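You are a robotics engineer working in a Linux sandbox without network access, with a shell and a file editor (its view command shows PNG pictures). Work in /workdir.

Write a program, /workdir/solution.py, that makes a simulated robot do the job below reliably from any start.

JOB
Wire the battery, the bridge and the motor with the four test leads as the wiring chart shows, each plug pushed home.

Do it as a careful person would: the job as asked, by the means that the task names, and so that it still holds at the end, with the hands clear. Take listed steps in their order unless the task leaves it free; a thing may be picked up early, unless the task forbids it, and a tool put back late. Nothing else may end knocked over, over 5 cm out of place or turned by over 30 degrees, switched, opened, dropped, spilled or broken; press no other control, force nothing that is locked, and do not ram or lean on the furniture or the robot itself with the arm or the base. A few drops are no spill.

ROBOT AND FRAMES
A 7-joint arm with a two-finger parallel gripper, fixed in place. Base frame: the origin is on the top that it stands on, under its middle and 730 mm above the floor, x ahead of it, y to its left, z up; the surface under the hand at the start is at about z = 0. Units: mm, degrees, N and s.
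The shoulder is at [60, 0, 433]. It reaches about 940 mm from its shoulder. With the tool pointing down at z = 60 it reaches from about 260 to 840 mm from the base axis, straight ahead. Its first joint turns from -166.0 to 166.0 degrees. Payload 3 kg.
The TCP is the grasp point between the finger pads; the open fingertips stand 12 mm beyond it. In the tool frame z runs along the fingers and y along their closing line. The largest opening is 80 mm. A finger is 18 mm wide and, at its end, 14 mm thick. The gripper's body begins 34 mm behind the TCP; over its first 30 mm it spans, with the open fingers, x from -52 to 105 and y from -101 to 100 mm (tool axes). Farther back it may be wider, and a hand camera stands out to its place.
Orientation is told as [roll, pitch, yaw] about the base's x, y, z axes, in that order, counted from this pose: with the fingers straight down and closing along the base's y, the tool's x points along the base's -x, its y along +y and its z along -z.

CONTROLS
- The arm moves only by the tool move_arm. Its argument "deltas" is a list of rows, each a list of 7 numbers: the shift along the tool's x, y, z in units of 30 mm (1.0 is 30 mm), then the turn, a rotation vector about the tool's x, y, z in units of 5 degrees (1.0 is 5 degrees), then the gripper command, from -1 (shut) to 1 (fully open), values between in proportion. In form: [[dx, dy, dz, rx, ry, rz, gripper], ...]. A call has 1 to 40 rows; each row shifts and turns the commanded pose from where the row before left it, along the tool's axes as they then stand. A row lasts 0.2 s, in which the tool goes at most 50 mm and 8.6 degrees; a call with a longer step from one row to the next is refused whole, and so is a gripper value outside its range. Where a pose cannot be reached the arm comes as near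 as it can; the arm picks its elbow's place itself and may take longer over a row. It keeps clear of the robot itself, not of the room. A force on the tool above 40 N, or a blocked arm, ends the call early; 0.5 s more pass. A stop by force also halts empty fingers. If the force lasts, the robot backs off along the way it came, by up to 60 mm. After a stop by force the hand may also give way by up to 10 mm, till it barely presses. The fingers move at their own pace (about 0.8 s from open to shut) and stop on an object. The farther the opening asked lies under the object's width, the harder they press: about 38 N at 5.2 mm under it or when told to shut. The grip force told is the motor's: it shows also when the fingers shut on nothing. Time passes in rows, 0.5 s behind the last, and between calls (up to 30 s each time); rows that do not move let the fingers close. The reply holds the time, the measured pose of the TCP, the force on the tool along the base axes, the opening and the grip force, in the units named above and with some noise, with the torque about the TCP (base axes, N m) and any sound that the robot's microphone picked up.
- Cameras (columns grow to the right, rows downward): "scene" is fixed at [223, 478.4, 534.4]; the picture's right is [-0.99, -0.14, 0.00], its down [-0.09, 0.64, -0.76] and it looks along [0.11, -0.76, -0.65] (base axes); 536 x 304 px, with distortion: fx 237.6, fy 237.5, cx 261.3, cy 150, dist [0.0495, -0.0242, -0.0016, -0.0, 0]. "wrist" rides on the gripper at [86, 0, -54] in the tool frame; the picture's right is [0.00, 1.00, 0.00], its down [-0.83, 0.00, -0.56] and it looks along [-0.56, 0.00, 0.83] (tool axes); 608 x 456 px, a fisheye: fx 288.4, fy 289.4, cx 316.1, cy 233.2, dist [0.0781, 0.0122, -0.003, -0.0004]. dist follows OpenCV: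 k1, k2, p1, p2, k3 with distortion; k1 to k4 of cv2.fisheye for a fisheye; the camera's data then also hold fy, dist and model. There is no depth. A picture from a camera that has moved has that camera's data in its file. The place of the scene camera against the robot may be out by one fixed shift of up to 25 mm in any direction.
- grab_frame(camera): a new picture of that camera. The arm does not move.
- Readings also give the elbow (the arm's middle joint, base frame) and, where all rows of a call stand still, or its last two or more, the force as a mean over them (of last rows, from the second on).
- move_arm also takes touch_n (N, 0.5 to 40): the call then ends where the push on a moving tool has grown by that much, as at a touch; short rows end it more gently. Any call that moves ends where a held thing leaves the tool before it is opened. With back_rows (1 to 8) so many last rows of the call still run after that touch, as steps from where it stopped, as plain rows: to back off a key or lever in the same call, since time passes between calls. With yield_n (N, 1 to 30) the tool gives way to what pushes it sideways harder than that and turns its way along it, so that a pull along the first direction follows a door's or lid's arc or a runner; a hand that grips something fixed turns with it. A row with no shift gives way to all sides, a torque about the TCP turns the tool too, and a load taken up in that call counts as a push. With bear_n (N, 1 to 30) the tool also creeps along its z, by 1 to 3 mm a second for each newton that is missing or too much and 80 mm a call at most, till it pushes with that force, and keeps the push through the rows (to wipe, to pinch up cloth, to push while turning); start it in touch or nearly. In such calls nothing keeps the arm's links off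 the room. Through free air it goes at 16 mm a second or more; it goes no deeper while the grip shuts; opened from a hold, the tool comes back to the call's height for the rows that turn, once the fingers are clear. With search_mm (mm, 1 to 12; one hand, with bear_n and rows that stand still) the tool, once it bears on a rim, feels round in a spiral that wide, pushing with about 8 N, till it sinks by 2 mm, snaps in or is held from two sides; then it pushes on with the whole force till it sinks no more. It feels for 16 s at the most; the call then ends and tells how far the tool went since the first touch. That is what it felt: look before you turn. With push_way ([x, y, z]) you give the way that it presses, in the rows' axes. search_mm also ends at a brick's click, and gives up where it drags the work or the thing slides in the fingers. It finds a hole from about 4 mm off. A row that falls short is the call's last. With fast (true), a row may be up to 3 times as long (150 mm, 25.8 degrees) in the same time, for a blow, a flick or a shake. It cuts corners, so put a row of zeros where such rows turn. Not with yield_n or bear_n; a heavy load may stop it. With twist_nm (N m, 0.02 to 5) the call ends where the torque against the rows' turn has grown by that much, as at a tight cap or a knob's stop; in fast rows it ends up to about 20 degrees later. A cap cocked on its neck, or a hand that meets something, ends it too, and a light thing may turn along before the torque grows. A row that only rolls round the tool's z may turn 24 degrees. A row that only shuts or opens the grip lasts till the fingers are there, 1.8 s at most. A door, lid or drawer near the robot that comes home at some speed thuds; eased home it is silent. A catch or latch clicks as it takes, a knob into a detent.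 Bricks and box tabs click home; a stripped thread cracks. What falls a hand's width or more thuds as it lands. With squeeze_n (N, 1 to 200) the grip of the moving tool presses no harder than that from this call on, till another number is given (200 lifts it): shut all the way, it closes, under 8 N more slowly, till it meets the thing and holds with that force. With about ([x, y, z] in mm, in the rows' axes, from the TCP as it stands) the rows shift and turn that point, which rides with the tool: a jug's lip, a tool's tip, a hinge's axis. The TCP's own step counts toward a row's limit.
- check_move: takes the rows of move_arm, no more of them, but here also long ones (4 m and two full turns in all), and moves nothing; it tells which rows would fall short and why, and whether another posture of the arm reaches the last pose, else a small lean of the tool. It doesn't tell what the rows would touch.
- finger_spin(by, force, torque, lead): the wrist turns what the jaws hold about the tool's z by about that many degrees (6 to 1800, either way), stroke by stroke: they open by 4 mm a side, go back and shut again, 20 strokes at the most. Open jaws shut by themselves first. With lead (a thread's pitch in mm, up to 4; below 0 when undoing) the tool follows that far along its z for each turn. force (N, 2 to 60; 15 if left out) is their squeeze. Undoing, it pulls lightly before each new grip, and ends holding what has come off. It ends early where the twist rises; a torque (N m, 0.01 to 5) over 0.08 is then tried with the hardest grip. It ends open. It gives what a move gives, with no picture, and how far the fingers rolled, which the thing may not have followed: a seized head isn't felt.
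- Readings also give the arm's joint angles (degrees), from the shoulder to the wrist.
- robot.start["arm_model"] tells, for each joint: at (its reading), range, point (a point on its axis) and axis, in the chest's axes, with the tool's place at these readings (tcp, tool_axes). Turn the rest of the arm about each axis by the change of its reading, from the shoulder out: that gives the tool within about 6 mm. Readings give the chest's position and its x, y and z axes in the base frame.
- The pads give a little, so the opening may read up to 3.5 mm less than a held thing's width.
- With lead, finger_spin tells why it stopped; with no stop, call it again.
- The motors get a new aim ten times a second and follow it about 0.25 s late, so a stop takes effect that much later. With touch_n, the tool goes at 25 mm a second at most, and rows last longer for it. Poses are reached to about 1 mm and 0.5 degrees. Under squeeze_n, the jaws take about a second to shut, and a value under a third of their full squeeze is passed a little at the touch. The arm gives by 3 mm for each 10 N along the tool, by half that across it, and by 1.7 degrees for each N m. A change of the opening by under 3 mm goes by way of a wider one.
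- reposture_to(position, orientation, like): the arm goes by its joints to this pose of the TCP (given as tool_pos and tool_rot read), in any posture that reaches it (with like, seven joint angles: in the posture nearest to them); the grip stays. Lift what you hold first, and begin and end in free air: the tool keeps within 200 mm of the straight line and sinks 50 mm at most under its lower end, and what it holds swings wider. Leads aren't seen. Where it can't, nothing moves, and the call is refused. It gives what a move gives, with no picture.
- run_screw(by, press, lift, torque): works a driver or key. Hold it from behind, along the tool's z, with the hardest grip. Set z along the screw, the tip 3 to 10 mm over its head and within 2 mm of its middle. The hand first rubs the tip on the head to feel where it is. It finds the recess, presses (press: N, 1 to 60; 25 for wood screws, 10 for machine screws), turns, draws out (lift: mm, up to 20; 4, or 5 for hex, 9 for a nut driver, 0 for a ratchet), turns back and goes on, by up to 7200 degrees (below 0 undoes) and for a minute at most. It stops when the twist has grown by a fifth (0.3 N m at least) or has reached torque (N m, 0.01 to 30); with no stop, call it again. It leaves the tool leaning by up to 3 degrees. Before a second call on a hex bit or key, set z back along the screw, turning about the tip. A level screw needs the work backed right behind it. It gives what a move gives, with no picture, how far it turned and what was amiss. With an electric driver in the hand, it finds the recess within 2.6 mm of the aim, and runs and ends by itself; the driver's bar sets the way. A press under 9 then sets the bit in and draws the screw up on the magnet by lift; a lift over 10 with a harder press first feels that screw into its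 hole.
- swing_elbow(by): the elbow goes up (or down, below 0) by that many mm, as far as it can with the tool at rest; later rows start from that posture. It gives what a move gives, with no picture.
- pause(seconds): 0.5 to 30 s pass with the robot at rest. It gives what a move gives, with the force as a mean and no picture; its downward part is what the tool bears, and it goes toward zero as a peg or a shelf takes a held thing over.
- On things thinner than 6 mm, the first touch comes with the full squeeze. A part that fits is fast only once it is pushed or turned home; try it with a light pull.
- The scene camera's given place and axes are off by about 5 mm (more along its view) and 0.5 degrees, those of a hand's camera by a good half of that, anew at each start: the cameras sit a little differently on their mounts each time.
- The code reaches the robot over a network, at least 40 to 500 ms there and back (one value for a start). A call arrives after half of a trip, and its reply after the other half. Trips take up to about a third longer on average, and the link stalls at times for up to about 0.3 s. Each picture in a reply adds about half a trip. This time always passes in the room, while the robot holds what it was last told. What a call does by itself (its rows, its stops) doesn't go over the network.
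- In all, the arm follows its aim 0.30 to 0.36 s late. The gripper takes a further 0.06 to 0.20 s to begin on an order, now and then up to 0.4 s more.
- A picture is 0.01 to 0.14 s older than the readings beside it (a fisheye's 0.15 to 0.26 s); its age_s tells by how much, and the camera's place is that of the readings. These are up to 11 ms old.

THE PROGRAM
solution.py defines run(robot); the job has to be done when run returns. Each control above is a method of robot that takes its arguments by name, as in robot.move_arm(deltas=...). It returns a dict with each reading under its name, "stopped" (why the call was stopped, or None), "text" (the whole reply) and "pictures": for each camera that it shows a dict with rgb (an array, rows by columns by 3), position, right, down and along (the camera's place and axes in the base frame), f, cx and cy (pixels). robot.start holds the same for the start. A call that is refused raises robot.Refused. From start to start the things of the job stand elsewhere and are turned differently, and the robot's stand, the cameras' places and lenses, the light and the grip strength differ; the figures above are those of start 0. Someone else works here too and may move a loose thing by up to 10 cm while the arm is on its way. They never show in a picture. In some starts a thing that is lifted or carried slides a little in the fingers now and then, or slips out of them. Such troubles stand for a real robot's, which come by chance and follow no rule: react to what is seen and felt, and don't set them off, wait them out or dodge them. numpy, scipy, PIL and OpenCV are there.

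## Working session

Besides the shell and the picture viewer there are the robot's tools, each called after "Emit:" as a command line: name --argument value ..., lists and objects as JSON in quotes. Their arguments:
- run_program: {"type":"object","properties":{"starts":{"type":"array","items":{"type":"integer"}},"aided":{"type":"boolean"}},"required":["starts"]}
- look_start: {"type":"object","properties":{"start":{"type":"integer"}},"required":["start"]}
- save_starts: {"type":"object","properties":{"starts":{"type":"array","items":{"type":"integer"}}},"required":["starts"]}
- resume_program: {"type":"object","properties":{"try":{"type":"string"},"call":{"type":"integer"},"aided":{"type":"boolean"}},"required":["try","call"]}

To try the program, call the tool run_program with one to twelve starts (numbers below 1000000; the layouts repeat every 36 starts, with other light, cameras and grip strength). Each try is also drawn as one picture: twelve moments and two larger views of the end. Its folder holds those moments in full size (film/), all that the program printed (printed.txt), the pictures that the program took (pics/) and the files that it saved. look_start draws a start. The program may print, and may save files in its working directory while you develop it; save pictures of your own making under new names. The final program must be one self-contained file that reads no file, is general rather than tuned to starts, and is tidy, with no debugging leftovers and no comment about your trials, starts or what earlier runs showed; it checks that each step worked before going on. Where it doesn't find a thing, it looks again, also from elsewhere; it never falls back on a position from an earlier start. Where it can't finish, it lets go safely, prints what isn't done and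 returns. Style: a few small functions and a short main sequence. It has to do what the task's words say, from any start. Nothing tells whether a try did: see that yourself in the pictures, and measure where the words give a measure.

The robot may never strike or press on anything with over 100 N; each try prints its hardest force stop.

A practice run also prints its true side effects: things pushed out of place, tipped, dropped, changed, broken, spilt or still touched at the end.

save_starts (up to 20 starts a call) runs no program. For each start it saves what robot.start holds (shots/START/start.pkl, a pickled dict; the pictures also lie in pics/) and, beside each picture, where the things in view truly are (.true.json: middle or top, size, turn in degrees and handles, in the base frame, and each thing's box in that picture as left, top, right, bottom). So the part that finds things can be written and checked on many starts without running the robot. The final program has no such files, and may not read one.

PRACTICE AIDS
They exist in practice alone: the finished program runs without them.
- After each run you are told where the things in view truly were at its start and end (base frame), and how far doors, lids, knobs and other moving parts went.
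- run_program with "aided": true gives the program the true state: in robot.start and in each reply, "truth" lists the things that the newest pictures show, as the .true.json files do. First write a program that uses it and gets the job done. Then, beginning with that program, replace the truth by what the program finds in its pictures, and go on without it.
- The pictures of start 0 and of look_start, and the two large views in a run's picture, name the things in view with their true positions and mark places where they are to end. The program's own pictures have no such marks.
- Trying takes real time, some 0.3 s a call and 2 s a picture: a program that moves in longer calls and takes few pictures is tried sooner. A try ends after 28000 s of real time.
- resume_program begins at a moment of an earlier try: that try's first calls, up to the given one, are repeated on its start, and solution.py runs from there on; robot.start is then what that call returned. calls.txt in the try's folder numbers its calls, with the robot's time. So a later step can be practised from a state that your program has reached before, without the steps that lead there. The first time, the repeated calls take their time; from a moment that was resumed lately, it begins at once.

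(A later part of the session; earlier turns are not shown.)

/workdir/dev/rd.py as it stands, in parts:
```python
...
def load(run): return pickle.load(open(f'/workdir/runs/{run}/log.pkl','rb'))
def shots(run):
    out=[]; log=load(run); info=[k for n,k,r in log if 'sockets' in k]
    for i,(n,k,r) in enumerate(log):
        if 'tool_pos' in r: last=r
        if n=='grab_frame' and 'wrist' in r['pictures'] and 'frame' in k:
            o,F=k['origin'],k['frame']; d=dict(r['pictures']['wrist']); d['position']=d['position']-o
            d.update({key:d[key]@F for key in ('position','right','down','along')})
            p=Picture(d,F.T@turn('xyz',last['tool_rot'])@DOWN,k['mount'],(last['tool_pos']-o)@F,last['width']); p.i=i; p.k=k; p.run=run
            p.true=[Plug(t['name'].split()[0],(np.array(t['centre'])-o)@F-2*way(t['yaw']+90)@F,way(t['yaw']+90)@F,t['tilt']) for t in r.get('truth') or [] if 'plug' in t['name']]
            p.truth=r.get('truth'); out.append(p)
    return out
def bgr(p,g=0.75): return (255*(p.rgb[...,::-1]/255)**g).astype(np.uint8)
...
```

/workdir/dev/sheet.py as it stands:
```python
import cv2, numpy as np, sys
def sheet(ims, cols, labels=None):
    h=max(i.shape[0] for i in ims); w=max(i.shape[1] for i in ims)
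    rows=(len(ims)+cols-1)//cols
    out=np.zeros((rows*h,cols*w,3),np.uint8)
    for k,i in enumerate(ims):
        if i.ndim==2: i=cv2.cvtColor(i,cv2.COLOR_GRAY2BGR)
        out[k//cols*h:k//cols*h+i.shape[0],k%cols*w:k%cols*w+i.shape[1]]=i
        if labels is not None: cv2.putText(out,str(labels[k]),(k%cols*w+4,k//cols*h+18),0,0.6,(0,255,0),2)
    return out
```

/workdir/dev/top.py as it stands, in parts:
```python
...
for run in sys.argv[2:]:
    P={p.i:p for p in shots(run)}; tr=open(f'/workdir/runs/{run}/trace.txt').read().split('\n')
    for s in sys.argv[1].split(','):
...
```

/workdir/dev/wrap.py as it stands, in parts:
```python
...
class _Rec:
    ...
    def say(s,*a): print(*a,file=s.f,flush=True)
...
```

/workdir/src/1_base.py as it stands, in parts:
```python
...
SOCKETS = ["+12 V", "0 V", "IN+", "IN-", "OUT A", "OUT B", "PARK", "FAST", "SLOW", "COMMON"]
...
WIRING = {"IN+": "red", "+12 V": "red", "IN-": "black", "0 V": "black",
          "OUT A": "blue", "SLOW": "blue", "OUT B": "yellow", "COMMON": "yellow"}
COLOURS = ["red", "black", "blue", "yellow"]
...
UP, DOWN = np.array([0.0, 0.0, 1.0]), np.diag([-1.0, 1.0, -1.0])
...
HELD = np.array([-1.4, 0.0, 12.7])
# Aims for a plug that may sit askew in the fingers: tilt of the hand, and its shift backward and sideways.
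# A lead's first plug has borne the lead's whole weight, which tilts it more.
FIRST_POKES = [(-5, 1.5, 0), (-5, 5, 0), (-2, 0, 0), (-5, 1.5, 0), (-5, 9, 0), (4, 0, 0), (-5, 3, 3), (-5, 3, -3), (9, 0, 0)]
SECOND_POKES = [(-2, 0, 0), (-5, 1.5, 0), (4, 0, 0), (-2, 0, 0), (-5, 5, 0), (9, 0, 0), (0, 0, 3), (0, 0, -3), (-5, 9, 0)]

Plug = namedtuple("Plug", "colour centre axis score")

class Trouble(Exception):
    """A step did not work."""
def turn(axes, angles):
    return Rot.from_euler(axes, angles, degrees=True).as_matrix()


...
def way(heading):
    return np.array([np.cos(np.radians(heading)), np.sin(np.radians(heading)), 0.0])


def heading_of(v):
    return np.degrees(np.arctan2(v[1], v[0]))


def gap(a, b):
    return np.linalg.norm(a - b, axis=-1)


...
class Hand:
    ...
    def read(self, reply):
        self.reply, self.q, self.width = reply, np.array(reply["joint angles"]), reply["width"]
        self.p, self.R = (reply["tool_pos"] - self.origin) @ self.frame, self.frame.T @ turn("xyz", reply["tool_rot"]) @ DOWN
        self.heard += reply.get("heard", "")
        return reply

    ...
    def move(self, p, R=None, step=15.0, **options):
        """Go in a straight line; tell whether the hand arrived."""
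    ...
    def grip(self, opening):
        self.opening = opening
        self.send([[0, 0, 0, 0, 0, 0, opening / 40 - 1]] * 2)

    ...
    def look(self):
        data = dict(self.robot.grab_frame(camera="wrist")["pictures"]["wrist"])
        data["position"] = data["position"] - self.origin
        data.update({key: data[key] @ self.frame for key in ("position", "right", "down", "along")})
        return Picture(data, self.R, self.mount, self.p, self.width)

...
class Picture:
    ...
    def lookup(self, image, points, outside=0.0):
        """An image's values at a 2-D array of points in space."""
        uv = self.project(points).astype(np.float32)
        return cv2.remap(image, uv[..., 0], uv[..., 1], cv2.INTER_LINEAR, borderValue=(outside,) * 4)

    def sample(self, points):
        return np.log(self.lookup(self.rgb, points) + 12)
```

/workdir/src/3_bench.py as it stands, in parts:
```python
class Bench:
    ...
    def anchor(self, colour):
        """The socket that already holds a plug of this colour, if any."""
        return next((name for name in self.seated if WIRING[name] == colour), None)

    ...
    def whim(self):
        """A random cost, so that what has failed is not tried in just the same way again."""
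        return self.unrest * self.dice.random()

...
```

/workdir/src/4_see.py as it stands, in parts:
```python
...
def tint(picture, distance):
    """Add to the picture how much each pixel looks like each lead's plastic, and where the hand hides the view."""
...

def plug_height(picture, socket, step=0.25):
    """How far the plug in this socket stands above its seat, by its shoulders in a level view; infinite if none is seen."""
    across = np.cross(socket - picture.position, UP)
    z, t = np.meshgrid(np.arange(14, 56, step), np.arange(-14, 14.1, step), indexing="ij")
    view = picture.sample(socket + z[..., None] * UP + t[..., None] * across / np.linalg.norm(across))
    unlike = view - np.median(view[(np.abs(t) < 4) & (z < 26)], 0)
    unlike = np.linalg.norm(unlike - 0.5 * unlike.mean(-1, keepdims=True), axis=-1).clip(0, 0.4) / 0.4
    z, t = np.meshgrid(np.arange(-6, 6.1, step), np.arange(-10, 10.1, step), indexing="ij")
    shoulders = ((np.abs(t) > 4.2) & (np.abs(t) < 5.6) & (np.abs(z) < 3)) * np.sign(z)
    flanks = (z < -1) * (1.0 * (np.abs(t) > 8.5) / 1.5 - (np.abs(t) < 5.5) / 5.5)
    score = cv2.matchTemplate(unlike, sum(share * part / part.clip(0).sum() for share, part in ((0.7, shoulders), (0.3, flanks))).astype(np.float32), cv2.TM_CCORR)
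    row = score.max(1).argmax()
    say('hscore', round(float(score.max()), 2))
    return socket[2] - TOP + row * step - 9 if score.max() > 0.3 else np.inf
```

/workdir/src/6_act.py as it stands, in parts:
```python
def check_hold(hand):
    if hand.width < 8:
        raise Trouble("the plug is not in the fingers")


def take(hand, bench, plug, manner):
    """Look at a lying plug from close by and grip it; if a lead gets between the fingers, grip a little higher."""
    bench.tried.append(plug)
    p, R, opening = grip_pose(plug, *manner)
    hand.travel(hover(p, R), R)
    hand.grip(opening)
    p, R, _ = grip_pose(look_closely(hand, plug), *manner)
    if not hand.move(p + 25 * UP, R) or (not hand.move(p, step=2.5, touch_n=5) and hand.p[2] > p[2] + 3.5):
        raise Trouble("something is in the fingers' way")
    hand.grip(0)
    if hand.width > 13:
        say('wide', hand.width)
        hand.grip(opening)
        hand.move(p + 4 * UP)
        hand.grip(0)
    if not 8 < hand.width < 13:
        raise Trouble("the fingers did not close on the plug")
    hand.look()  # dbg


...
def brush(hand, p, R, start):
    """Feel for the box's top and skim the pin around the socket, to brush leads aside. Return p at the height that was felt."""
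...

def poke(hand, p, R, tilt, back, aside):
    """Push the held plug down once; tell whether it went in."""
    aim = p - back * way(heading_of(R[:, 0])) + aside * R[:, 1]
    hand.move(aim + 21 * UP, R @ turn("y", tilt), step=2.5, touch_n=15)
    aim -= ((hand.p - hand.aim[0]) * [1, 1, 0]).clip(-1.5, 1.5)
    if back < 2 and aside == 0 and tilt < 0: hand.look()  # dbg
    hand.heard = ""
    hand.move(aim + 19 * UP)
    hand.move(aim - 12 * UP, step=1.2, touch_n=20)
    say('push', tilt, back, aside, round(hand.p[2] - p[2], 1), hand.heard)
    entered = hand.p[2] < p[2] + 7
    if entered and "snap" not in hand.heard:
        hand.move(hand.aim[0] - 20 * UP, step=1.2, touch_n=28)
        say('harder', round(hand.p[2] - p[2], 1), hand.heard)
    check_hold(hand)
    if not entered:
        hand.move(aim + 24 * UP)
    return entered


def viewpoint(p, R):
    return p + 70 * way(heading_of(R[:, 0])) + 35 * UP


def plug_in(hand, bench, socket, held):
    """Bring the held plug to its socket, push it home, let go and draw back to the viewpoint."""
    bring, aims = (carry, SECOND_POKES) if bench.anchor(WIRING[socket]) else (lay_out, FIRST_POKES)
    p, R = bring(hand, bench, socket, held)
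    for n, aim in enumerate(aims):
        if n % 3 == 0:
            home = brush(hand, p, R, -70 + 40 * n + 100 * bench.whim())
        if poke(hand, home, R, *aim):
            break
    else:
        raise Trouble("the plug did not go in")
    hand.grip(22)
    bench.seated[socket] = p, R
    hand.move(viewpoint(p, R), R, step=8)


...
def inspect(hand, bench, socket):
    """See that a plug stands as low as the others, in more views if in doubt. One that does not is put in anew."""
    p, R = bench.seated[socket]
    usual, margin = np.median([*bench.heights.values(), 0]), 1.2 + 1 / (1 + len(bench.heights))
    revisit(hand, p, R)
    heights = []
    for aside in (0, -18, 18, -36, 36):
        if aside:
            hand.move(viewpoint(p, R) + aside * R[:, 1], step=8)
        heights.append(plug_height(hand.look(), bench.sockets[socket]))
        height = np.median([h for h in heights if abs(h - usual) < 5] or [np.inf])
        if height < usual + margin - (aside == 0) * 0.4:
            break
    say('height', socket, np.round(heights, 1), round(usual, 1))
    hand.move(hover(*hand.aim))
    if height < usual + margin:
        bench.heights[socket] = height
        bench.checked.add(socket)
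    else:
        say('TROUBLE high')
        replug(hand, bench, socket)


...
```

```bash
cd /workdir/dev; grep -h '^push\|^harder' ../runs/01[5-8]*/trace.txt | awk '($1=="push" && $5<2.5 && $6!="snap"){print} ($1=="push" && $5>1.5 && $6=="snap"){print}' | tr '\n' ';' | cut -c1-1500; echo
cat > ins.py <<'E'
from rd import *
cv2.setNumThreads(1)
out={c:[] for c in COLOURS}
for run in sys.argv[1:]:
    P={p.i:p for p in shots(run)}; S=[k for n,k,r in load(run) if 'sockets' in k][0]['sockets']; ids=[]; last=None
    for l in open(f'/workdir/runs/{run}/trace.txt'):
        if 'grab_frame' in l: last=int(l.split()[0])
        if l.startswith('hscore'): ids.append((last,float(l.split()[1])))
        if l.startswith('height'):
            name=l[7:l.index('[')].strip(); s=S[SOCKETS.index(name)]
            for i,sc in ids[:2]:
                p=P[i]; tint(p,gap(p.position,s)); ac=np.cross(s-p.position,UP); ac/=np.linalg.norm(ac)
                z,t=np.meshgrid(np.arange(10,26,1.),np.arange(-3,3.1,1))
                v=p.lookup(p.tints[WIRING[name]],s+z[...,None]*UP+t[...,None]*ac).mean()
                ok=any(gap(q.centre,s+15*UP)<6 for q in p.true)
                out[WIRING[name]].append((round(float(v),2),sc,ok,run[:3]+run[9:],i))
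            ids=[]
for c in COLOURS: print(c,len(out[c]),sorted(out[c])[:7],np.median([o[0] for o in out[c]]))
print(sorted([o[1:] for c in COLOURS for o in out[c]])[:12])
E
python ins.py $(ls ../runs | grep -E '^01[5-8]'); python -c "
from rd import *
P=[p for p in shots('018_start26') if p.i in (93,99,120,139)]
cv2.imwrite('a.png',sheet([cv2.resize(bgr(p)[60:330,130:490],None,fx=1.6,fy=1.6) for p in P],2,[p.i for p in P]))"
```

```text
push 0 0 0 3.1 snap;push 0 0 0 3.6 snap;push 0 0 3 -6.1 ;push 0 0 -3 -7.7 ;push -5 8 0 -7.5 ;push -5 4 0 2.1 ;push 11 0 0 -4.9 ;push 0 0 3 -7.4 ;push 0 0 -3 -7.6 ;push -5 8 0 -8.0 ;push 0 0 0 2.1 snap;push 0 0 0 2.2 snap;push 0 0 0 2.2 snap;push 0 0 0 3.1 snap;push 6 0 0 4.6 snap;push 0 0 0 2.4 snap;push 0 0 0 2.4 snap;push -5 0.5 0 3.3 snap;push 0 0 0 -0.4 ;push 6 0 0 -6.3 ;push -5 4 0 -8.8 ;push 11 0 0 -8.6 ;push 0 0 3 -8.7 ;push 0 0 -3 -8.7 ;push -5 8 0 -9.1 ;push 0 0 0 2.1 snap;push -2 0 0 2.2 snap;push -2 0 0 2.5 snap;push -2 0 0 1.8 snap;push -2 0 0 1.9 snap;push -2 0 0 1.7 snap;push -2 0 0 2.3 snap;push -2 0 0 2.2 snap;push -2 0 0 3.4 snap;push -2 0 0 1.6 snap;push -2 0 0 3.4 snap;push -2 0 0 3.8 snap;push -2 0 0 3.1 snap;push 4 0 0 3.3 snap;push -2 0 0 1.6 ;push -2 0 0 2.5 snap;push -2 0 0 2.4 snap;push -2 0 0 2.0 snap;push -2 0 0 3.8 snap;push -2 0 0 1.7 snap;push -2 0 0 2.2 snap;push -2 0 0 2.2 snap;push -2 0 0 3.6 snap;push -2 0 0 1.7 snap;push -2 0 0 2.7 snap;push -2 0 0 2.3 snap;push 4 0 0 2.0 snap;push -2 0 0 2.1 snap;push -2 0 0 2.5 snap;push -2 0 0 2.4 snap;push -2 0 0 1.9 snap;push -2 0 0 2.4 ;push -2 0 0 2.1 snap;push -2 0 0 1.8 snap;push -2 0 0 2.0 snap;push -2 0 0 1.6 snap;push -2 0 0 2.3 ;push -2 0 0 2.5 snap;push -2 0 0 2.4 snap;push -5 1.5 0 3.3 snap;push -2 0 0 2.4 snap;push -2 0 0 2.5 snap;push -2 0 0 2.2 snap;push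 -2 0 0 3.6 snap;push -2 0 0 2.4 snap;push -2 0 0 2.0 snap;push -2 0 0 2.6 snap;push -2 0 0 2.1 snap;push -2 0 0 2.6 snap;push -2 0 0 2.3 ;
Traceback (most recent call last):
  File "/workdir/dev/ins.py", line 10, in <module>
    name=l[7:l.index('[')].strip(); s=S[SOCKETS.index(name)]
             ~~~~~~~^^^^^
ValueError: substring not found
```

View /workdir/dev/a.png

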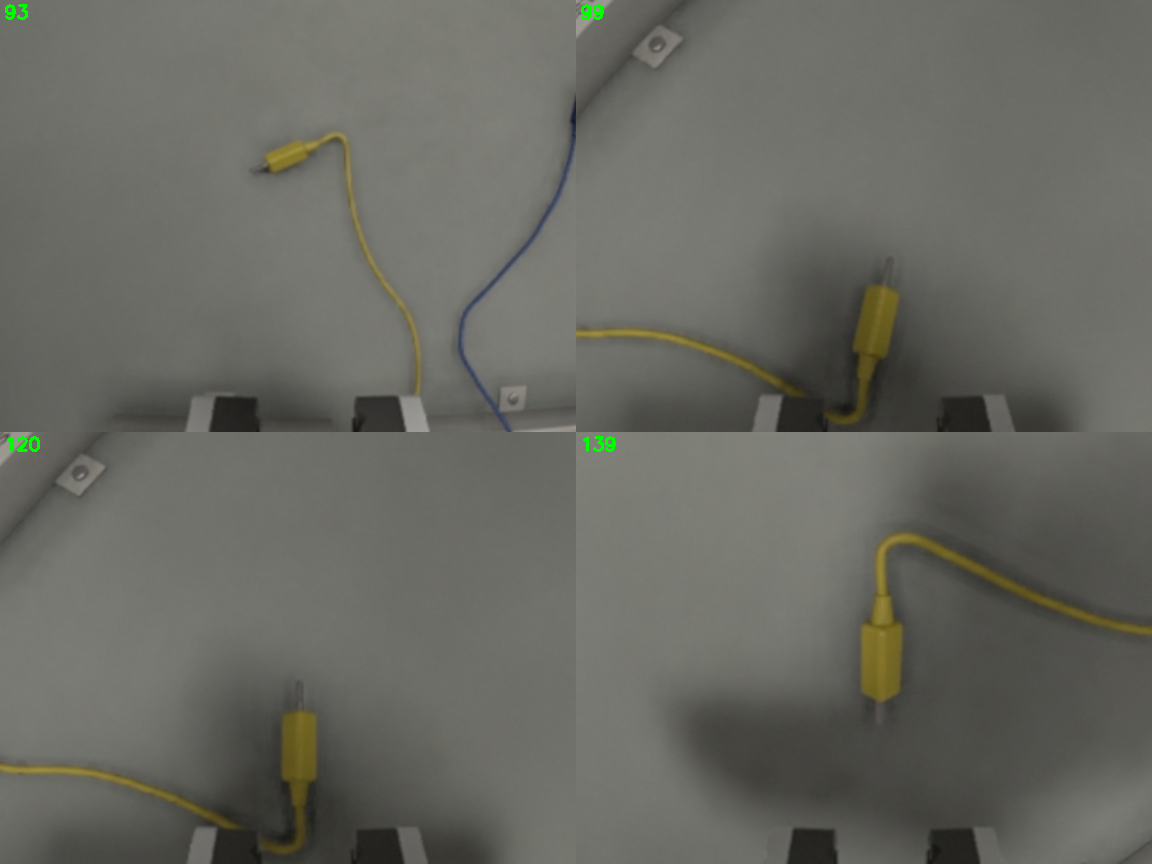

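```bash
cd /workdir/dev; sed -i "s/name=l\[7:l.index('\[')\].strip()/name=next(n for n in SOCKETS if l[7:].startswith(n))/" ins.py; python ins.py $(ls ../runs | grep -E '^01[5-8]')
```

```text
red 74 [(0.69, 0.39, True, '01634', 75), (0.71, 0.47, True, '01628', 432), (0.72, 0.41, True, '01734', 330), (0.75, 0.43, True, '01513', 492), (0.81, 0.58, True, '01626', 735), (0.88, 0.57, True, '01521', 458), (0.9, 0.56, True, '01521', 532)] 1.0
black 83 [(0.62, 0.65, True, '01521', 557), (0.67, 0.73, True, '01521', 524), (0.82, 0.58, True, '01621', 296), (0.83, 0.56, True, '0155', 151), (0.87, 0.63, True, '0155', 269), (0.87, 0.71, True, '01521', 410), (0.9, 0.67, True, '0159', 275)] 1.0
blue 78 [(0.95, 0.7, True, '01734', 347), (0.95, 0.76, True, '01521', 540), (0.95, 0.77, True, '01521', 466), (0.99, 0.4, True, '0159', 420), (0.99, 0.52, True, '01528', 444), (0.99, 0.66, True, '01527', 333), (1.0, 0.49, True, '01626', 254)] 1.0
yellow 71 [(0.2, 0.43, False, '01826', 41), (0.22, 0.26, False, '01826', 39), (0.36, 0.37, False, '01826', 244), (0.97, 0.47, True, '01521', 544), (0.99, 0.55, True, '01513', 504), (0.99, 0.6, True, '0154', 334), (0.99, 0.62, True, '01626', 765)] 1.0
[(0.26, False, '01826', 39), (0.37, False, '01826', 244), (0.39, True, '01634', 75), (0.4, True, '0159', 420), (0.41, True, '01734', 330), (0.43, False, '01826', 41), (0.43, True, '01513', 492), (0.46, True, '01626', 743), (0.47, True, '01519', 408), (0.47, True, '01521', 544), (0.47, True, '01628', 432), (0.49, True, '01513', 305)]
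```

```bash
cd /workdir/src; python - <<'E'
s=open('1_base.py').read()
a=s.index('# Aims for a plug that may sit'); b=s.index('Plug = namedtuple')
s=s[:a]+'''# Aims for a plug that may sit askew in the fingers: tilt of the hand, and its shift backward and sideways.
POKES = [(-2, 0, 0), (-5, 1.2, 0), (2, 0, 0), (-5, 4.2, 0), (0, 0, 0), (-4.5, 0, 0), (-5, 2.7, 0), (7, 0, 0),
         (-2, 0, 2.5), (-2, 0, -2.5), (-5, 7, 0), (12, 0, 0)]

'''+s[b:]
open('1_base.py','w').write(s)

s=open('4_see.py').read()
s=s.replace("def plug_height(picture, socket, step=0.25):","def plug_height(picture, socket, colour, step=0.25):")
s=s.replace('''    view = picture.sample(socket + z[..., None] * UP + t[..., None] * across / np.linalg.norm(across))
    unlike = view - np.median(view[(np.abs(t) < 4) & (z < 26)], 0)
''','''    points, body = socket + z[..., None] * UP + t[..., None] * across / np.linalg.norm(across), (np.abs(t) < 3.5) & (z < 26)
    if picture.lookup(tint(picture, gap(picture.position, socket)).tints[colour], points)[body].mean() < 0.5:
        return np.inf
    unlike = picture.sample(points)
    unlike -= np.median(unlike[body], 0)
''')
open('4_see.py','w').write(s)

s=open('6_act.py').read()
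s=s.replace("plug_height(hand.look(), bench.sockets[socket])","plug_height(hand.look(), bench.sockets[socket], WIRING[socket])")
s=s.replace('''    """Look at a lying plug from close by and grip it; if a lead gets between the fingers, grip a little higher."""''',
'''    """Look at a lying plug from close by, grip it, and return its middle in the tool's axes.

    A grip that is too wide is tried higher up, above a cable; if it stays so, the plug lies on its edge.
    """''')
s=s.replace('''    if hand.width > 13:
        say('wide', hand.width)
        hand.grip(opening)
        hand.move(p + 4 * UP)
        hand.grip(0)
    if not 8 < hand.width < 13:
        raise Trouble("the fingers did not close on the plug")
    hand.look()  # dbg
''','''    for rise in (4, 2):
        if hand.width > 13:
            say('wide', hand.width)
            hand.grip(opening)
            hand.move(p + rise * UP)
            hand.grip(0)
    if not 8 < hand.width < 17.5:
        raise Trouble("the fingers did not close on the plug")
    hand.look()  # dbg
    return (8 * way(heading_of(hand.R[:, 0])) + (max(plug.centre[2], hand.width / 2) - hand.p[2]) * UP) @ hand.R
''')
s=s.replace('''        take(hand, bench, plug, manner)
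        return plug_in(hand, bench, socket, (8 * way(heading_of(hand.R[:, 0])) + (plug.centre[2] - hand.p[2]) * UP) @ hand.R)
''','''        return plug_in(hand, bench, socket, take(hand, bench, plug, manner))
''')
a=s.index('def poke('); b=s.index('def viewpoint(')
s=s[:a]+'''def poke(hand, p, R, tilt, back, aside):
    """Lower the held plug gently, and push it on if its pin finds the hole; tell whether it went in."""
    aim = p - back * way(heading_of(R[:, 0])) + aside * R[:, 1]
    hand.move(aim + 20 * UP, R @ turn("y", tilt), step=2.5, touch_n=15)
    aim -= ((hand.p - hand.aim[0]) * [1, 1, 0]).clip(-1.5, 1.5)
    if tilt == -2 and aside == 0: hand.look()  # dbg
    hand.heard = ""
    hand.move(aim + 18.5 * UP)
    hand.move(aim + 6 * UP, step=1.2, touch_n=6)
    first = hand.p[2] - p[2]  # dbg
    if hand.p[2] < p[2] + 12.8:
        hand.move(hand.aim[0] - 20 * UP, step=1.2, touch_n=20)
    say('push', tilt, back, aside, round(first, 1), round(hand.p[2] - p[2], 1), hand.heard)
    check_hold(hand)
    entered = hand.p[2] < p[2] + 7
    if not entered:
        hand.move(aim + 21 * UP, step=8)
    return entered


def press_home(hand, p, R):
    """If the plug has stuck short of home, let the socket set it upright, grip it anew and push harder."""
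    depth = hand.p[2] - p[2]
    if depth > 1.5 or "snap" not in hand.heard:
        hand.grip(22)
        hand.move(p + max(depth, 0) * UP, R, step=3, touch_n=8)
        hand.grip(0)
        hand.move(p - 8 * UP, step=1.2, touch_n=28)
        say('harder', round(hand.p[2] - p[2], 1), hand.heard)


'''+s[b:]
s=s.replace('''    bring, aims = (carry, SECOND_POKES) if bench.anchor(WIRING[socket]) else (lay_out, FIRST_POKES)
    p, R = bring(hand, bench, socket, held)
    for n, aim in enumerate(aims):
        if n % 3 == 0:
            home = brush(hand, p, R, -70 + 40 * n + 100 * bench.whim())''','''    p, R = (carry if bench.anchor(WIRING[socket]) else lay_out)(hand, bench, socket, held)
    for n, aim in enumerate(POKES):
        if n % 4 == 0:
            home = brush(hand, p, R, -70 + 30 * n + 100 * bench.whim())''')
s=s.replace('''        raise Trouble("the plug did not go in")
    hand.grip(22)''','''        raise Trouble("the plug did not go in")
    press_home(hand, home, R)
    hand.grip(22)''')
open('6_act.py','w').write(s)
E
cd ../dev; sh build.sh; python - <<'E'
from rd import *
P={p.i:p for p in shots('018_start26')}; S=[k for n,k,r in load('018_start26') if 'sockets' in k][0]['sockets']
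print([plug_height(P[i],S[5],'yellow') for i in (39,41,87,244)])
E
```

```text
[inf, inf, np.float64(-1.0547082017593823), inf]
```

Emit:
run_program --starts '[26,5,6,7,8,14,17,24,25,31,33,35]' --aided true

```text
start 26: the program ran to its end; ended at 662 s after 340 calls; force stops 0; side effects: none; picture: runs/020_start26/film.png
truly, at the start (base frame, mm): red test lead middle [343.0, 227.0, 2.0]; red test plug middle [461.0, 194.0, 6.0], turned -95.0 degrees; red test plug middle [465.0, 236.0, 6.0], turned -96.0 degrees; black test lead middle [241.0, 278.0, 2.0]; black test plug middle [363.0, 269.0, 6.0], turned -84.0 degrees; black test plug middle [358.0, 311.0, 6.0], turned -84.0 degrees; blue test lead middle [775.0, 249.0, 2.0]; blue test plug middle [655.0, 227.0, 6.0], turned 91.0 degrees; blue test plug middle [654.0, 269.0, 6.0], turned 91.0 degrees; yellow test lead middle [662.0, 248.0, 3.0]; yellow test plug middle [545.0, 219.0, 6.0], turned 94.0 degrees; yellow test plug middle [542.0, 261.0, 6.0], turned 94.0 degrees
truly, at the end (base frame, mm): red test lead middle [302.0, 368.0, 49.0]; red test plug middle [390.0, 383.0, 53.0], turned -140.0 degrees; red test plug middle [222.0, 383.0, 53.0], turned 10.0 degrees; black test lead middle [336.0, 405.0, 57.0]; black test plug middle [432.0, 383.0, 53.0], turned -140.0 degrees; black test plug middle [264.0, 383.0, 53.0], turned 10.0 degrees; blue test lead middle [576.0, 386.0, 65.0]; blue test plug middle [714.0, 383.0, 53.0], turned -89.0 degrees; blue test plug middle [474.0, 383.0, 53.0], turned -139.0 degrees; yellow test lead middle [616.0, 383.0, 74.0]; yellow test plug middle [756.0, 382.0, 53.0], turned -80.0 degrees; yellow test plug middle [516.0,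 383.0, 53.0], turned -140.0 degrees; wiring chart middle [532.0, 571.0, 133.0], turned 2.0 degrees

start 5: the program ran to its end; ended at 687 s after 344 calls; force stops 0; side effects: none; picture: runs/020_start5/film.png
truly, at the start (base frame, mm): red test lead middle [329.0, 14.0, 2.0]; red test plug middle [415.0, -73.0, 6.0], turned -126.0 degrees; red test plug middle [439.0, -39.0, 6.0], turned -126.0 degrees; black test lead middle [296.0, 86.0, 3.0]; black test plug middle [411.0, 51.0, 6.0], turned -102.0 degrees; black test plug middle [419.0, 92.0, 6.0], turned -102.0 degrees; blue test lead middle [685.0, -112.0, 2.0]; blue test plug middle [569.0, -72.0, 6.0], turned 61.0 degrees; blue test plug middle [589.0, -35.0, 6.0], turned 61.0 degrees; yellow test lead middle [634.0, 27.0, 2.0]; yellow test plug middle [514.0, 5.0, 6.0], turned 90.0 degrees; yellow test plug middle [513.0, 47.0, 6.0], turned 90.0 degrees; wiring chart middle [501.0, 367.0, 133.0], turned 1.0 degrees
truly, at the end (base frame, mm): red test lead middle [312.0, 171.0, 54.0]; red test plug middle [222.0, 183.0, 53.0], turned 49.0 degrees; red test plug middle [390.0, 183.0, 53.0], turned -130.0 degrees; black test lead middle [335.0, 207.0, 59.0]; black test plug middle [432.0, 183.0, 53.0], turned -141.0 degrees; black test plug middle [264.0, 183.0, 53.0], turned 39.0 degrees; blue test lead middle [581.0, 194.0, 67.0]; blue test plug middle [474.0, 183.0, 53.0], turned -140.0 degrees; blue test plug middle [714.0, 183.0, 53.0], turned 90.0 degrees; yellow test lead middle [634.0, 203.0, 84.0]; yellow test plug middle [756.0, 182.0, 53.0], turned -80.0 degrees; yellow test plug middle [516.0, 183.0, 53.0], turned -140.0 degrees; wiring chart middle [501.0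, 367.0, 133.0], turned 1.0 degrees

start 6: the program ran to its end; ended at 676 s after 353 calls; force stops 0; side effects: none; picture: runs/020_start6/film.png
truly, at the start (base frame, mm): red test lead middle [259.0, 233.0, 2.0]; red test plug middle [357.0, 159.0, 6.0], turned -117.0 degrees; red test plug middle [376.0, 197.0, 6.0], turned -117.0 degrees; black test lead middle [248.0, 304.0, 4.0]; black test plug middle [358.0, 258.0, 6.0], turned -109.0 degrees; black test plug middle [371.0, 297.0, 6.0], turned -109.0 degrees; blue test lead middle [689.0, 137.0, 2.0]; blue test plug middle [567.0, 131.0, 6.0], turned 83.0 degrees; blue test plug middle [572.0, 173.0, 6.0], turned 83.0 degrees; yellow test lead middle [601.0, 199.0, 2.0]; yellow test plug middle [476.0, 215.0, 6.0], turned 61.0 degrees; yellow test plug middle [496.0, 252.0, 6.0], turned 61.0 degrees; wiring chart middle [464.0, 573.0, 133.0], turned 1.0 degrees
truly, at the end (base frame, mm): red test lead middle [300.0, 366.0, 51.0]; red test plug middle [222.0, 383.0, 53.0], turned 99.0 degrees; red test plug middle [390.0, 383.0, 53.0], turned -140.0 degrees; black test lead middle [346.0, 360.0, 52.0]; black test plug middle [432.0, 383.0, 53.0], turned -140.0 degrees; black test plug middle [264.0, 383.0, 53.0], turned -81.0 degrees; blue test lead middle [576.0, 401.0, 67.0]; blue test plug middle [474.0, 383.0, 53.0], turned -139.0 degrees; blue test plug middle [714.0, 383.0, 53.0], turned 90.0 degrees; yellow test lead middle [621.0, 384.0, 77.0]; yellow test plug middle [756.0, 383.0, 53.0], turned -79.0 degrees; yellow test plug middle [516.0, 383.0, 54.0], turned -137.0 degrees; wiring chart middle [464.0, 573.0, 133.0], turned 1.0 degrees

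start 7: the program ran to its end; ended at 963 s after 536 calls; force stops 0; side effects: none; picture: runs/020_start7/film.png
truly, at the start (base frame, mm): red test lead middle [-23.0, 256.0, 3.0]; red test plug middle [81.0, 325.0, 6.0], turned -44.0 degrees; red test plug middle [49.0, 352.0, 6.0], turned -47.0 degrees; black test lead middle [30.0, 343.0, 2.0]; black test plug middle [106.0, 442.0, 6.0], turned -24.0 degrees; black test plug middle [65.0, 457.0, 6.0], turned -33.0 degrees; blue test lead middle [341.0, 665.0, 4.0]; blue test plug middle [339.0, 543.0, 6.0], turned 169.0 degrees; blue test plug middle [298.0, 550.0, 6.0], turned 169.0 degrees; yellow test lead middle [308.0, 607.0, 2.0]; yellow test plug middle [193.0, 564.0, 6.0], turned 101.0 degrees; yellow test plug middle [185.0, 606.0, 6.0], turned 101.0 degrees; wiring chart middle [-56.0, 759.0, 133.0], turned 45.0 degrees
truly, at the end (base frame, mm): red test lead middle [-50.0, 462.0, 56.0]; red test plug middle [-114.0, 428.0, 53.0], turned -85.0 degrees; red test plug middle [5.0, 547.0, 53.0], turned 36.0 degrees; black test lead middle [-41.0, 513.0, 58.0]; black test plug middle [-84.0, 457.0, 53.0], turned 144.0 degrees; black test plug middle [34.0, 576.0, 53.0], turned -84.0 degrees; blue test lead middle [140.0, 671.0, 66.0]; blue test plug middle [234.0, 776.0, 53.0], turned 45.0 degrees; blue test plug middle [64.0, 606.0, 53.0], turned -95.0 degrees; yellow test lead middle [169.0, 707.0, 78.0]; yellow test plug middle [94.0, 636.0, 53.0], turned -94.0 degrees; yellow test plug middle [263.0, 806.0, 53.0], turned 135.0 degrees; wiring chart middle [-56.0, 759.0, 133.0], turned 45.0 degrees

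start 8: the program ran to its end; ended at 1285 s after 629 calls; force stops 0; side effects: none; picture: runs/020_start8/film.png
truly, at the start (base frame, mm): red test lead middle [24.0, 331.0, 4.0]; red test plug middle [143.0, 354.0, 6.0], turned -64.0 degrees; red test plug middle [130.0, 395.0, 6.0], turned -68.0 degrees; black test lead middle [36.0, 326.0, 4.0]; black test plug middle [86.0, 439.0, 6.0], turned -12.0 degrees; black test plug middle [44.0, 446.0, 6.0], turned -22.0 degrees; blue test lead middle [265.0, 616.0, 2.0]; blue test plug middle [269.0, 494.0, 6.0], turned 172.0 degrees; blue test plug middle [227.0, 500.0, 6.0], turned 172.0 degrees; yellow test lead middle [272.0, 696.0, 3.0]; yellow test plug middle [220.0, 589.0, 6.0], turned 152.0 degrees; yellow test plug middle [183.0, 609.0, 6.0], turned 152.0 degrees; wiring chart middle [-79.0, 712.0, 133.0], turned 40.0 degrees
truly, at the end (base frame, mm): red test lead middle [-45.0, 470.0, 51.0]; red test plug middle [-114.0, 428.0, 53.0], turned 145.0 degrees; red test plug middle [5.0, 547.0, 53.0], turned -94.0 degrees; black test lead middle [-14.0, 503.0, 55.0]; black test plug middle [35.0, 576.0, 53.0], turned -6.0 degrees; black test plug middle [-85.0, 458.0, 53.0], turned -36.0 degrees; blue test lead middle [125.0, 692.0, 69.0]; blue test plug middle [64.0, 606.0, 53.0], turned -93.0 degrees; blue test plug middle [234.0, 776.0, 53.0], turned 45.0 degrees; yellow test lead middle [163.0, 713.0, 64.0]; yellow test plug middle [264.0, 805.0, 53.0], turned 45.0 degrees; yellow test plug middle [94.0, 636.0, 56.0], turned 84.0 degrees; wiring chart middle [-79.0, 712.0, 133.0], turned 40.0 degrees
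Not done: no yellow plug was seen to be home in OUT B.
Not done: no yellow plug was seen to be home in COMMON.

start 14: the program ran to its end; ended at 810 s after 391 calls; force stops 0; side effects: none; picture: runs/020_start14/film.png
truly, at the start (base frame, mm): red test lead middle [248.0, 17.0, 3.0]; red test plug middle [357.0, 74.0, 6.0], turned -53.0 degrees; red test plug middle [331.0, 107.0, 6.0], turned -51.0 degrees; black test lead middle [343.0, 108.0, 2.0]; black test plug middle [464.0, 89.0, 6.0], turned -89.0 degrees; black test plug middle [464.0, 131.0, 6.0], turned -89.0 degrees; blue test lead middle [674.0, 67.0, 2.0]; blue test plug middle [559.0, 25.0, 6.0], turned 100.0 degrees; blue test plug middle [552.0, 66.0, 6.0], turned 100.0 degrees; yellow test lead middle [744.0, 157.0, 2.0]; yellow test plug middle [625.0, 129.0, 6.0], turned 93.0 degrees; yellow test plug middle [622.0, 171.0, 6.0], turned 93.0 degrees; wiring chart middle [463.0, 461.0, 133.0], turned 2.0 degrees
truly, at the end (base frame, mm): red test lead middle [331.0, 274.0, 56.0]; red test plug middle [222.0, 283.0, 53.0], turned 40.0 degrees; red test plug middle [390.0, 283.0, 53.0], turned -130.0 degrees; black test lead middle [343.0, 266.0, 51.0]; black test plug middle [264.0, 283.0, 53.0], turned 111.0 degrees; black test plug middle [432.0, 283.0, 53.0], turned -140.0 degrees; blue test lead middle [575.0, 285.0, 66.0]; blue test plug middle [714.0, 283.0, 53.0], turned -89.0 degrees; blue test plug middle [474.0, 283.0, 53.0], turned -139.0 degrees; yellow test lead middle [619.0, 300.0, 64.0]; yellow test plug middle [516.0, 283.0, 53.0], turned -140.0 degrees; yellow test plug middle [756.0, 283.0, 53.0], turned 10.0 degrees; wiring chart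 middle [463.0, 461.0, 133.0], turned 2.0 degrees

start 17: the program ran to its end; ended at 742 s after 374 calls; force stops 0; side effects: none; picture: runs/020_start17/film.png
truly, at the start (base frame, mm): red test lead middle [102.0, 421.0, 2.0]; red test plug middle [178.0, 517.0, 6.0], turned -28.0 degrees; red test plug middle [141.0, 538.0, 6.0], turned -29.0 degrees; black test lead middle [57.0, 345.0, 3.0]; black test plug middle [127.0, 447.0, 6.0], turned -26.0 degrees; black test plug middle [87.0, 462.0, 6.0], turned -29.0 degrees; blue test lead middle [377.0, 599.0, 2.0]; blue test plug middle [308.0, 498.0, 6.0], turned 136.0 degrees; blue test plug middle [278.0, 528.0, 6.0], turned 136.0 degrees; yellow test lead middle [313.0, 666.0, 2.0]; yellow test plug middle [223.0, 582.0, 6.0], turned 123.0 degrees; yellow test plug middle [200.0, 617.0, 6.0], turned 123.0 degrees; wiring chart middle [-79.0, 714.0, 133.0], turned 40.0 degrees
truly, at the end (base frame, mm): red test lead middle [-51.0, 468.0, 50.0]; red test plug middle [5.0, 547.0, 53.0], turned -95.0 degrees; red test plug middle [-114.0, 428.0, 53.0], turned 55.0 degrees; black test lead middle [-30.0, 511.0, 57.0]; black test plug middle [-84.0, 457.0, 53.0], turned 145.0 degrees; black test plug middle [35.0, 576.0, 53.0], turned -105.0 degrees; blue test lead middle [123.0, 692.0, 67.0]; blue test plug middle [64.0, 606.0, 53.0], turned -94.0 degrees; blue test plug middle [234.0, 776.0, 53.0], turned 46.0 degrees; yellow test lead middle [153.0, 726.0, 75.0]; yellow test plug middle [94.0, 635.0, 54.0], turned -93.0 degrees; yellow test plug middle [263.0, 806.0, 53.0], turned 46.0 degrees; wiring chart middle [-79.0, 714.0, 133.0], turned 40.0 degrees

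start 24: the program ran to its end; ended at 741 s after 356 calls; force stops 0; side effects: none; picture: runs/020_start24/film.png
truly, at the start (base frame, mm): red test lead middle [299.0, 65.0, 2.0]; red test plug middle [414.0, 22.0, 6.0], turned -100.0 degrees; red test plug middle [421.0, 64.0, 6.0], turned -100.0 degrees; black test lead middle [237.0, 131.0, 3.0]; black test plug middle [347.0, 172.0, 6.0], turned -60.0 degrees; black test plug middle [336.0, 209.0, 6.0], turned -56.0 degrees; blue test lead middle [591.0, 98.0, 2.0]; blue test plug middle [474.0, 118.0, 6.0], turned 78.0 degrees; blue test plug middle [483.0, 159.0, 6.0], turned 78.0 degrees; yellow test lead middle [683.0, 183.0, 2.0]; yellow test plug middle [569.0, 137.0, 6.0], turned 102.0 degrees; yellow test plug middle [561.0, 179.0, 6.0], turned 102.0 degrees; wiring chart middle [531.0, 476.0, 133.0], turned -1.0 degrees
truly, at the end (base frame, mm): red test lead middle [314.0, 262.0, 52.0]; red test plug middle [222.0, 283.0, 53.0], turned 29.0 degrees; red test plug middle [390.0, 283.0, 53.0], turned -130.0 degrees; black test lead middle [347.0, 268.0, 56.0]; black test plug middle [432.0, 283.0, 53.0], turned -140.0 degrees; black test plug middle [264.0, 283.0, 53.0], turned -70.0 degrees; blue test lead middle [588.0, 332.0, 82.0]; blue test plug middle [474.0, 283.0, 53.0], turned -140.0 degrees; blue test plug middle [714.0, 283.0, 53.0], turned 1.0 degrees; yellow test lead middle [616.0, 285.0, 75.0]; yellow test plug middle [756.0, 283.0, 53.0], turned -79.0 degrees; yellow test plug middle [516.0, 283.0, 53.0], turned -141.0 degrees; wiring chart middle [531.0, 476.0, 133.0], turned -1.0 degrees

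start 25: the program ran to its end; ended at 773 s after 374 calls; force stops 0; side effects: none; picture: runs/020_start25/film.png
truly, at the start (base frame, mm): red test lead middle [342.0, -129.0, 4.0]; red test plug middle [365.0, -241.0, 6.0], turned -148.0 degrees; red test plug middle [416.0, -237.0, 6.0], turned -155.0 degrees; black test lead middle [386.0, -140.0, 2.0]; black test plug middle [471.0, -227.0, 6.0], turned -125.0 degrees; black test plug middle [496.0, -193.0, 6.0], turned -127.0 degrees; blue test lead middle [559.0, -437.0, 2.0]; blue test plug middle [462.0, -362.0, 6.0], turned 43.0 degrees; blue test plug middle [493.0, -334.0, 6.0], turned 43.0 degrees; yellow test lead middle [689.0, -343.0, 2.0]; yellow test plug middle [572.0, -307.0, 6.0], turned 63.0 degrees; yellow test plug middle [591.0, -270.0, 6.0], turned 63.0 degrees; wiring chart middle [721.0, 10.0, 133.0], turned -47.0 degrees
truly, at the end (base frame, mm): red test lead middle [449.0, 3.0, 52.0]; red test plug middle [393.0, 78.0, 53.0], turned -15.0 degrees; red test plug middle [511.0, -40.0, 53.0], turned 176.0 degrees; black test lead middle [489.0, 13.0, 57.0]; black test plug middle [541.0, -70.0, 53.0], turned 175.0 degrees; black test plug middle [422.0, 49.0, 53.0], turned -34.0 degrees; blue test lead middle [675.0, -155.0, 58.0]; blue test plug middle [740.0, -270.0, 53.0], turned -135.0 degrees; blue test plug middle [571.0, -100.0, 53.0], turned 175.0 degrees; yellow test lead middle [681.0, -199.0, 78.0]; yellow test plug middle [600.0, -130.0, 53.0], turned 175.0 degrees; yellow test plug middle [770.0, -299.0, 53.0], turned 56.0 degrees; wiring chart middle [721.0, 10.0, 133.0], turned -47.0 degrees

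start 31: the program ran to its end; ended at 641 s after 348 calls; force stops 0; side effects: none; picture: runs/020_start31/film.png
truly, at the start (base frame, mm): red test lead middle [262.0, 141.0, 2.0]; red test plug middle [384.0, 127.0, 6.0], turned -86.0 degrees; red test plug middle [381.0, 169.0, 6.0], turned -86.0 degrees; black test lead middle [380.0, 299.0, 2.0]; black test plug middle [470.0, 217.0, 6.0], turned -124.0 degrees; black test plug middle [493.0, 252.0, 6.0], turned -124.0 degrees; blue test lead middle [596.0, 203.0, 2.0]; blue test plug middle [510.0, 117.0, 6.0], turned 125.0 degrees; blue test plug middle [486.0, 152.0, 6.0], turned 125.0 degrees; yellow test lead middle [708.0, 268.0, 3.0]; yellow test plug middle [586.0, 261.0, 6.0], turned 83.0 degrees; yellow test plug middle [590.0, 304.0, 6.0], turned 83.0 degrees; wiring chart middle [506.0, 566.0, 133.0], turned 5.0 degrees
truly, at the end (base frame, mm): red test lead middle [313.0, 377.0, 57.0]; red test plug middle [222.0, 383.0, 53.0], turned 10.0 degrees; red test plug middle [390.0, 383.0, 53.0], turned -139.0 degrees; black test lead middle [337.0, 405.0, 57.0]; black test plug middle [432.0, 383.0, 53.0], turned -141.0 degrees; black test plug middle [264.0, 383.0, 53.0], turned 9.0 degrees; blue test lead middle [574.0, 380.0, 66.0]; blue test plug middle [714.0, 382.0, 53.0], turned -90.0 degrees; blue test plug middle [474.0, 383.0, 53.0], turned -140.0 degrees; yellow test lead middle [619.0, 400.0, 64.0]; yellow test plug middle [516.0, 383.0, 53.0], turned -139.0 degrees; yellow test plug middle [756.0, 383.0, 53.0], turned 10.0 degrees; wiring chart middle [506.0, 566.0, 133.0], turned 5.0 degrees

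start 33: the program ran to its end; ended at 743 s after 363 calls; force stops 0; side effects: none; picture: runs/020_start33/film.png
truly, at the start (base frame, mm): red test lead middle [307.0, -99.0, 2.0]; red test plug middle [318.0, -221.0, 6.0], turned -165.0 degrees; red test plug middle [359.0, -210.0, 6.0], turned -165.0 degrees; black test lead middle [382.0, -35.0, 3.0]; black test plug middle [399.0, -151.0, 6.0], turned -170.0 degrees; black test plug middle [440.0, -144.0, 6.0], turned -170.0 degrees; blue test lead middle [489.0, -376.0, 2.0]; blue test plug middle [411.0, -281.0, 6.0], turned 29.0 degrees; blue test plug middle [448.0, -261.0, 6.0], turned 29.0 degrees; yellow test lead middle [698.0, -330.0, 2.0]; yellow test plug middle [593.0, -283.0, 6.0], turned 69.0 degrees; yellow test plug middle [608.0, -243.0, 6.0], turned 69.0 degrees; wiring chart middle [718.0, 19.0, 133.0], turned -46.0 degrees
truly, at the end (base frame, mm): red test lead middle [443.0, 22.0, 58.0]; red test plug middle [393.0, 79.0, 53.0], turned 74.0 degrees; red test plug middle [511.0, -40.0, 53.0], turned 174.0 degrees; black test lead middle [486.0, 17.0, 63.0]; black test plug middle [541.0, -70.0, 53.0], turned 175.0 degrees; black test plug middle [422.0, 48.0, 53.0], turned -35.0 degrees; blue test lead middle [652.0, -168.0, 67.0]; blue test plug middle [571.0, -100.0, 53.0], turned 175.0 degrees; blue test plug middle [740.0, -269.0, 53.0], turned 45.0 degrees; yellow test lead middle [676.0, -198.0, 75.0]; yellow test plug middle [600.0, -130.0, 53.0], turned 175.0 degrees; yellow test plug middle [770.0, -299.0, 53.0], turned 55.0 degrees; wiring chart middle [718.0, 19.0, 133.0], turned -46.0 degrees

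start 35: the program ran to its end; ended at 876 s after 412 calls; force stops 0; side effects: none; picture: runs/020_start35/film.png
truly, at the start (base frame, mm): red test lead middle [81.0, 417.0, 7.0]; red test plug middle [200.0, 437.0, 6.0], turned -71.0 degrees; red test plug middle [187.0, 477.0, 6.0], turned -71.0 degrees; black test lead middle [16.0, 344.0, 2.0]; black test plug middle [79.0, 450.0, 6.0], turned -20.0 degrees; black test plug middle [39.0, 465.0, 6.0], turned -20.0 degrees; blue test lead middle [365.0, 649.0, 2.0]; blue test plug middle [331.0, 532.0, 6.0], turned 154.0 degrees; blue test plug middle [294.0, 550.0, 6.0], turned 154.0 degrees; yellow test lead middle [256.0, 701.0, 2.0]; yellow test plug middle [196.0, 610.0, 6.0], turned 159.0 degrees; yellow test plug middle [156.0, 625.0, 6.0], turned 159.0 degrees
truly, at the end (base frame, mm): red test lead middle [-53.0, 528.0, 70.0]; red test plug middle [-114.0, 428.0, 53.0], turned 55.0 degrees; red test plug middle [5.0, 547.0, 53.0], turned -93.0 degrees; black test lead middle [-20.0, 510.0, 60.0]; black test plug middle [-84.0, 458.0, 53.0], turned 145.0 degrees; black test plug middle [34.0, 576.0, 54.0], turned -91.0 degrees; blue test lead middle [120.0, 709.0, 58.0]; blue test plug middle [234.0, 775.0, 53.0], turned -44.0 degrees; blue test plug middle [64.0, 606.0, 53.0], turned -95.0 degrees; yellow test lead middle [140.0, 748.0, 75.0]; yellow test plug middle [94.0, 636.0, 53.0], turned -95.0 degrees; yellow test plug middle [264.0, 805.0, 53.0], turned 45.0 degrees; wiring chart middle [-40.0, 759.0, 133.0], turned 44.0 degrees
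```

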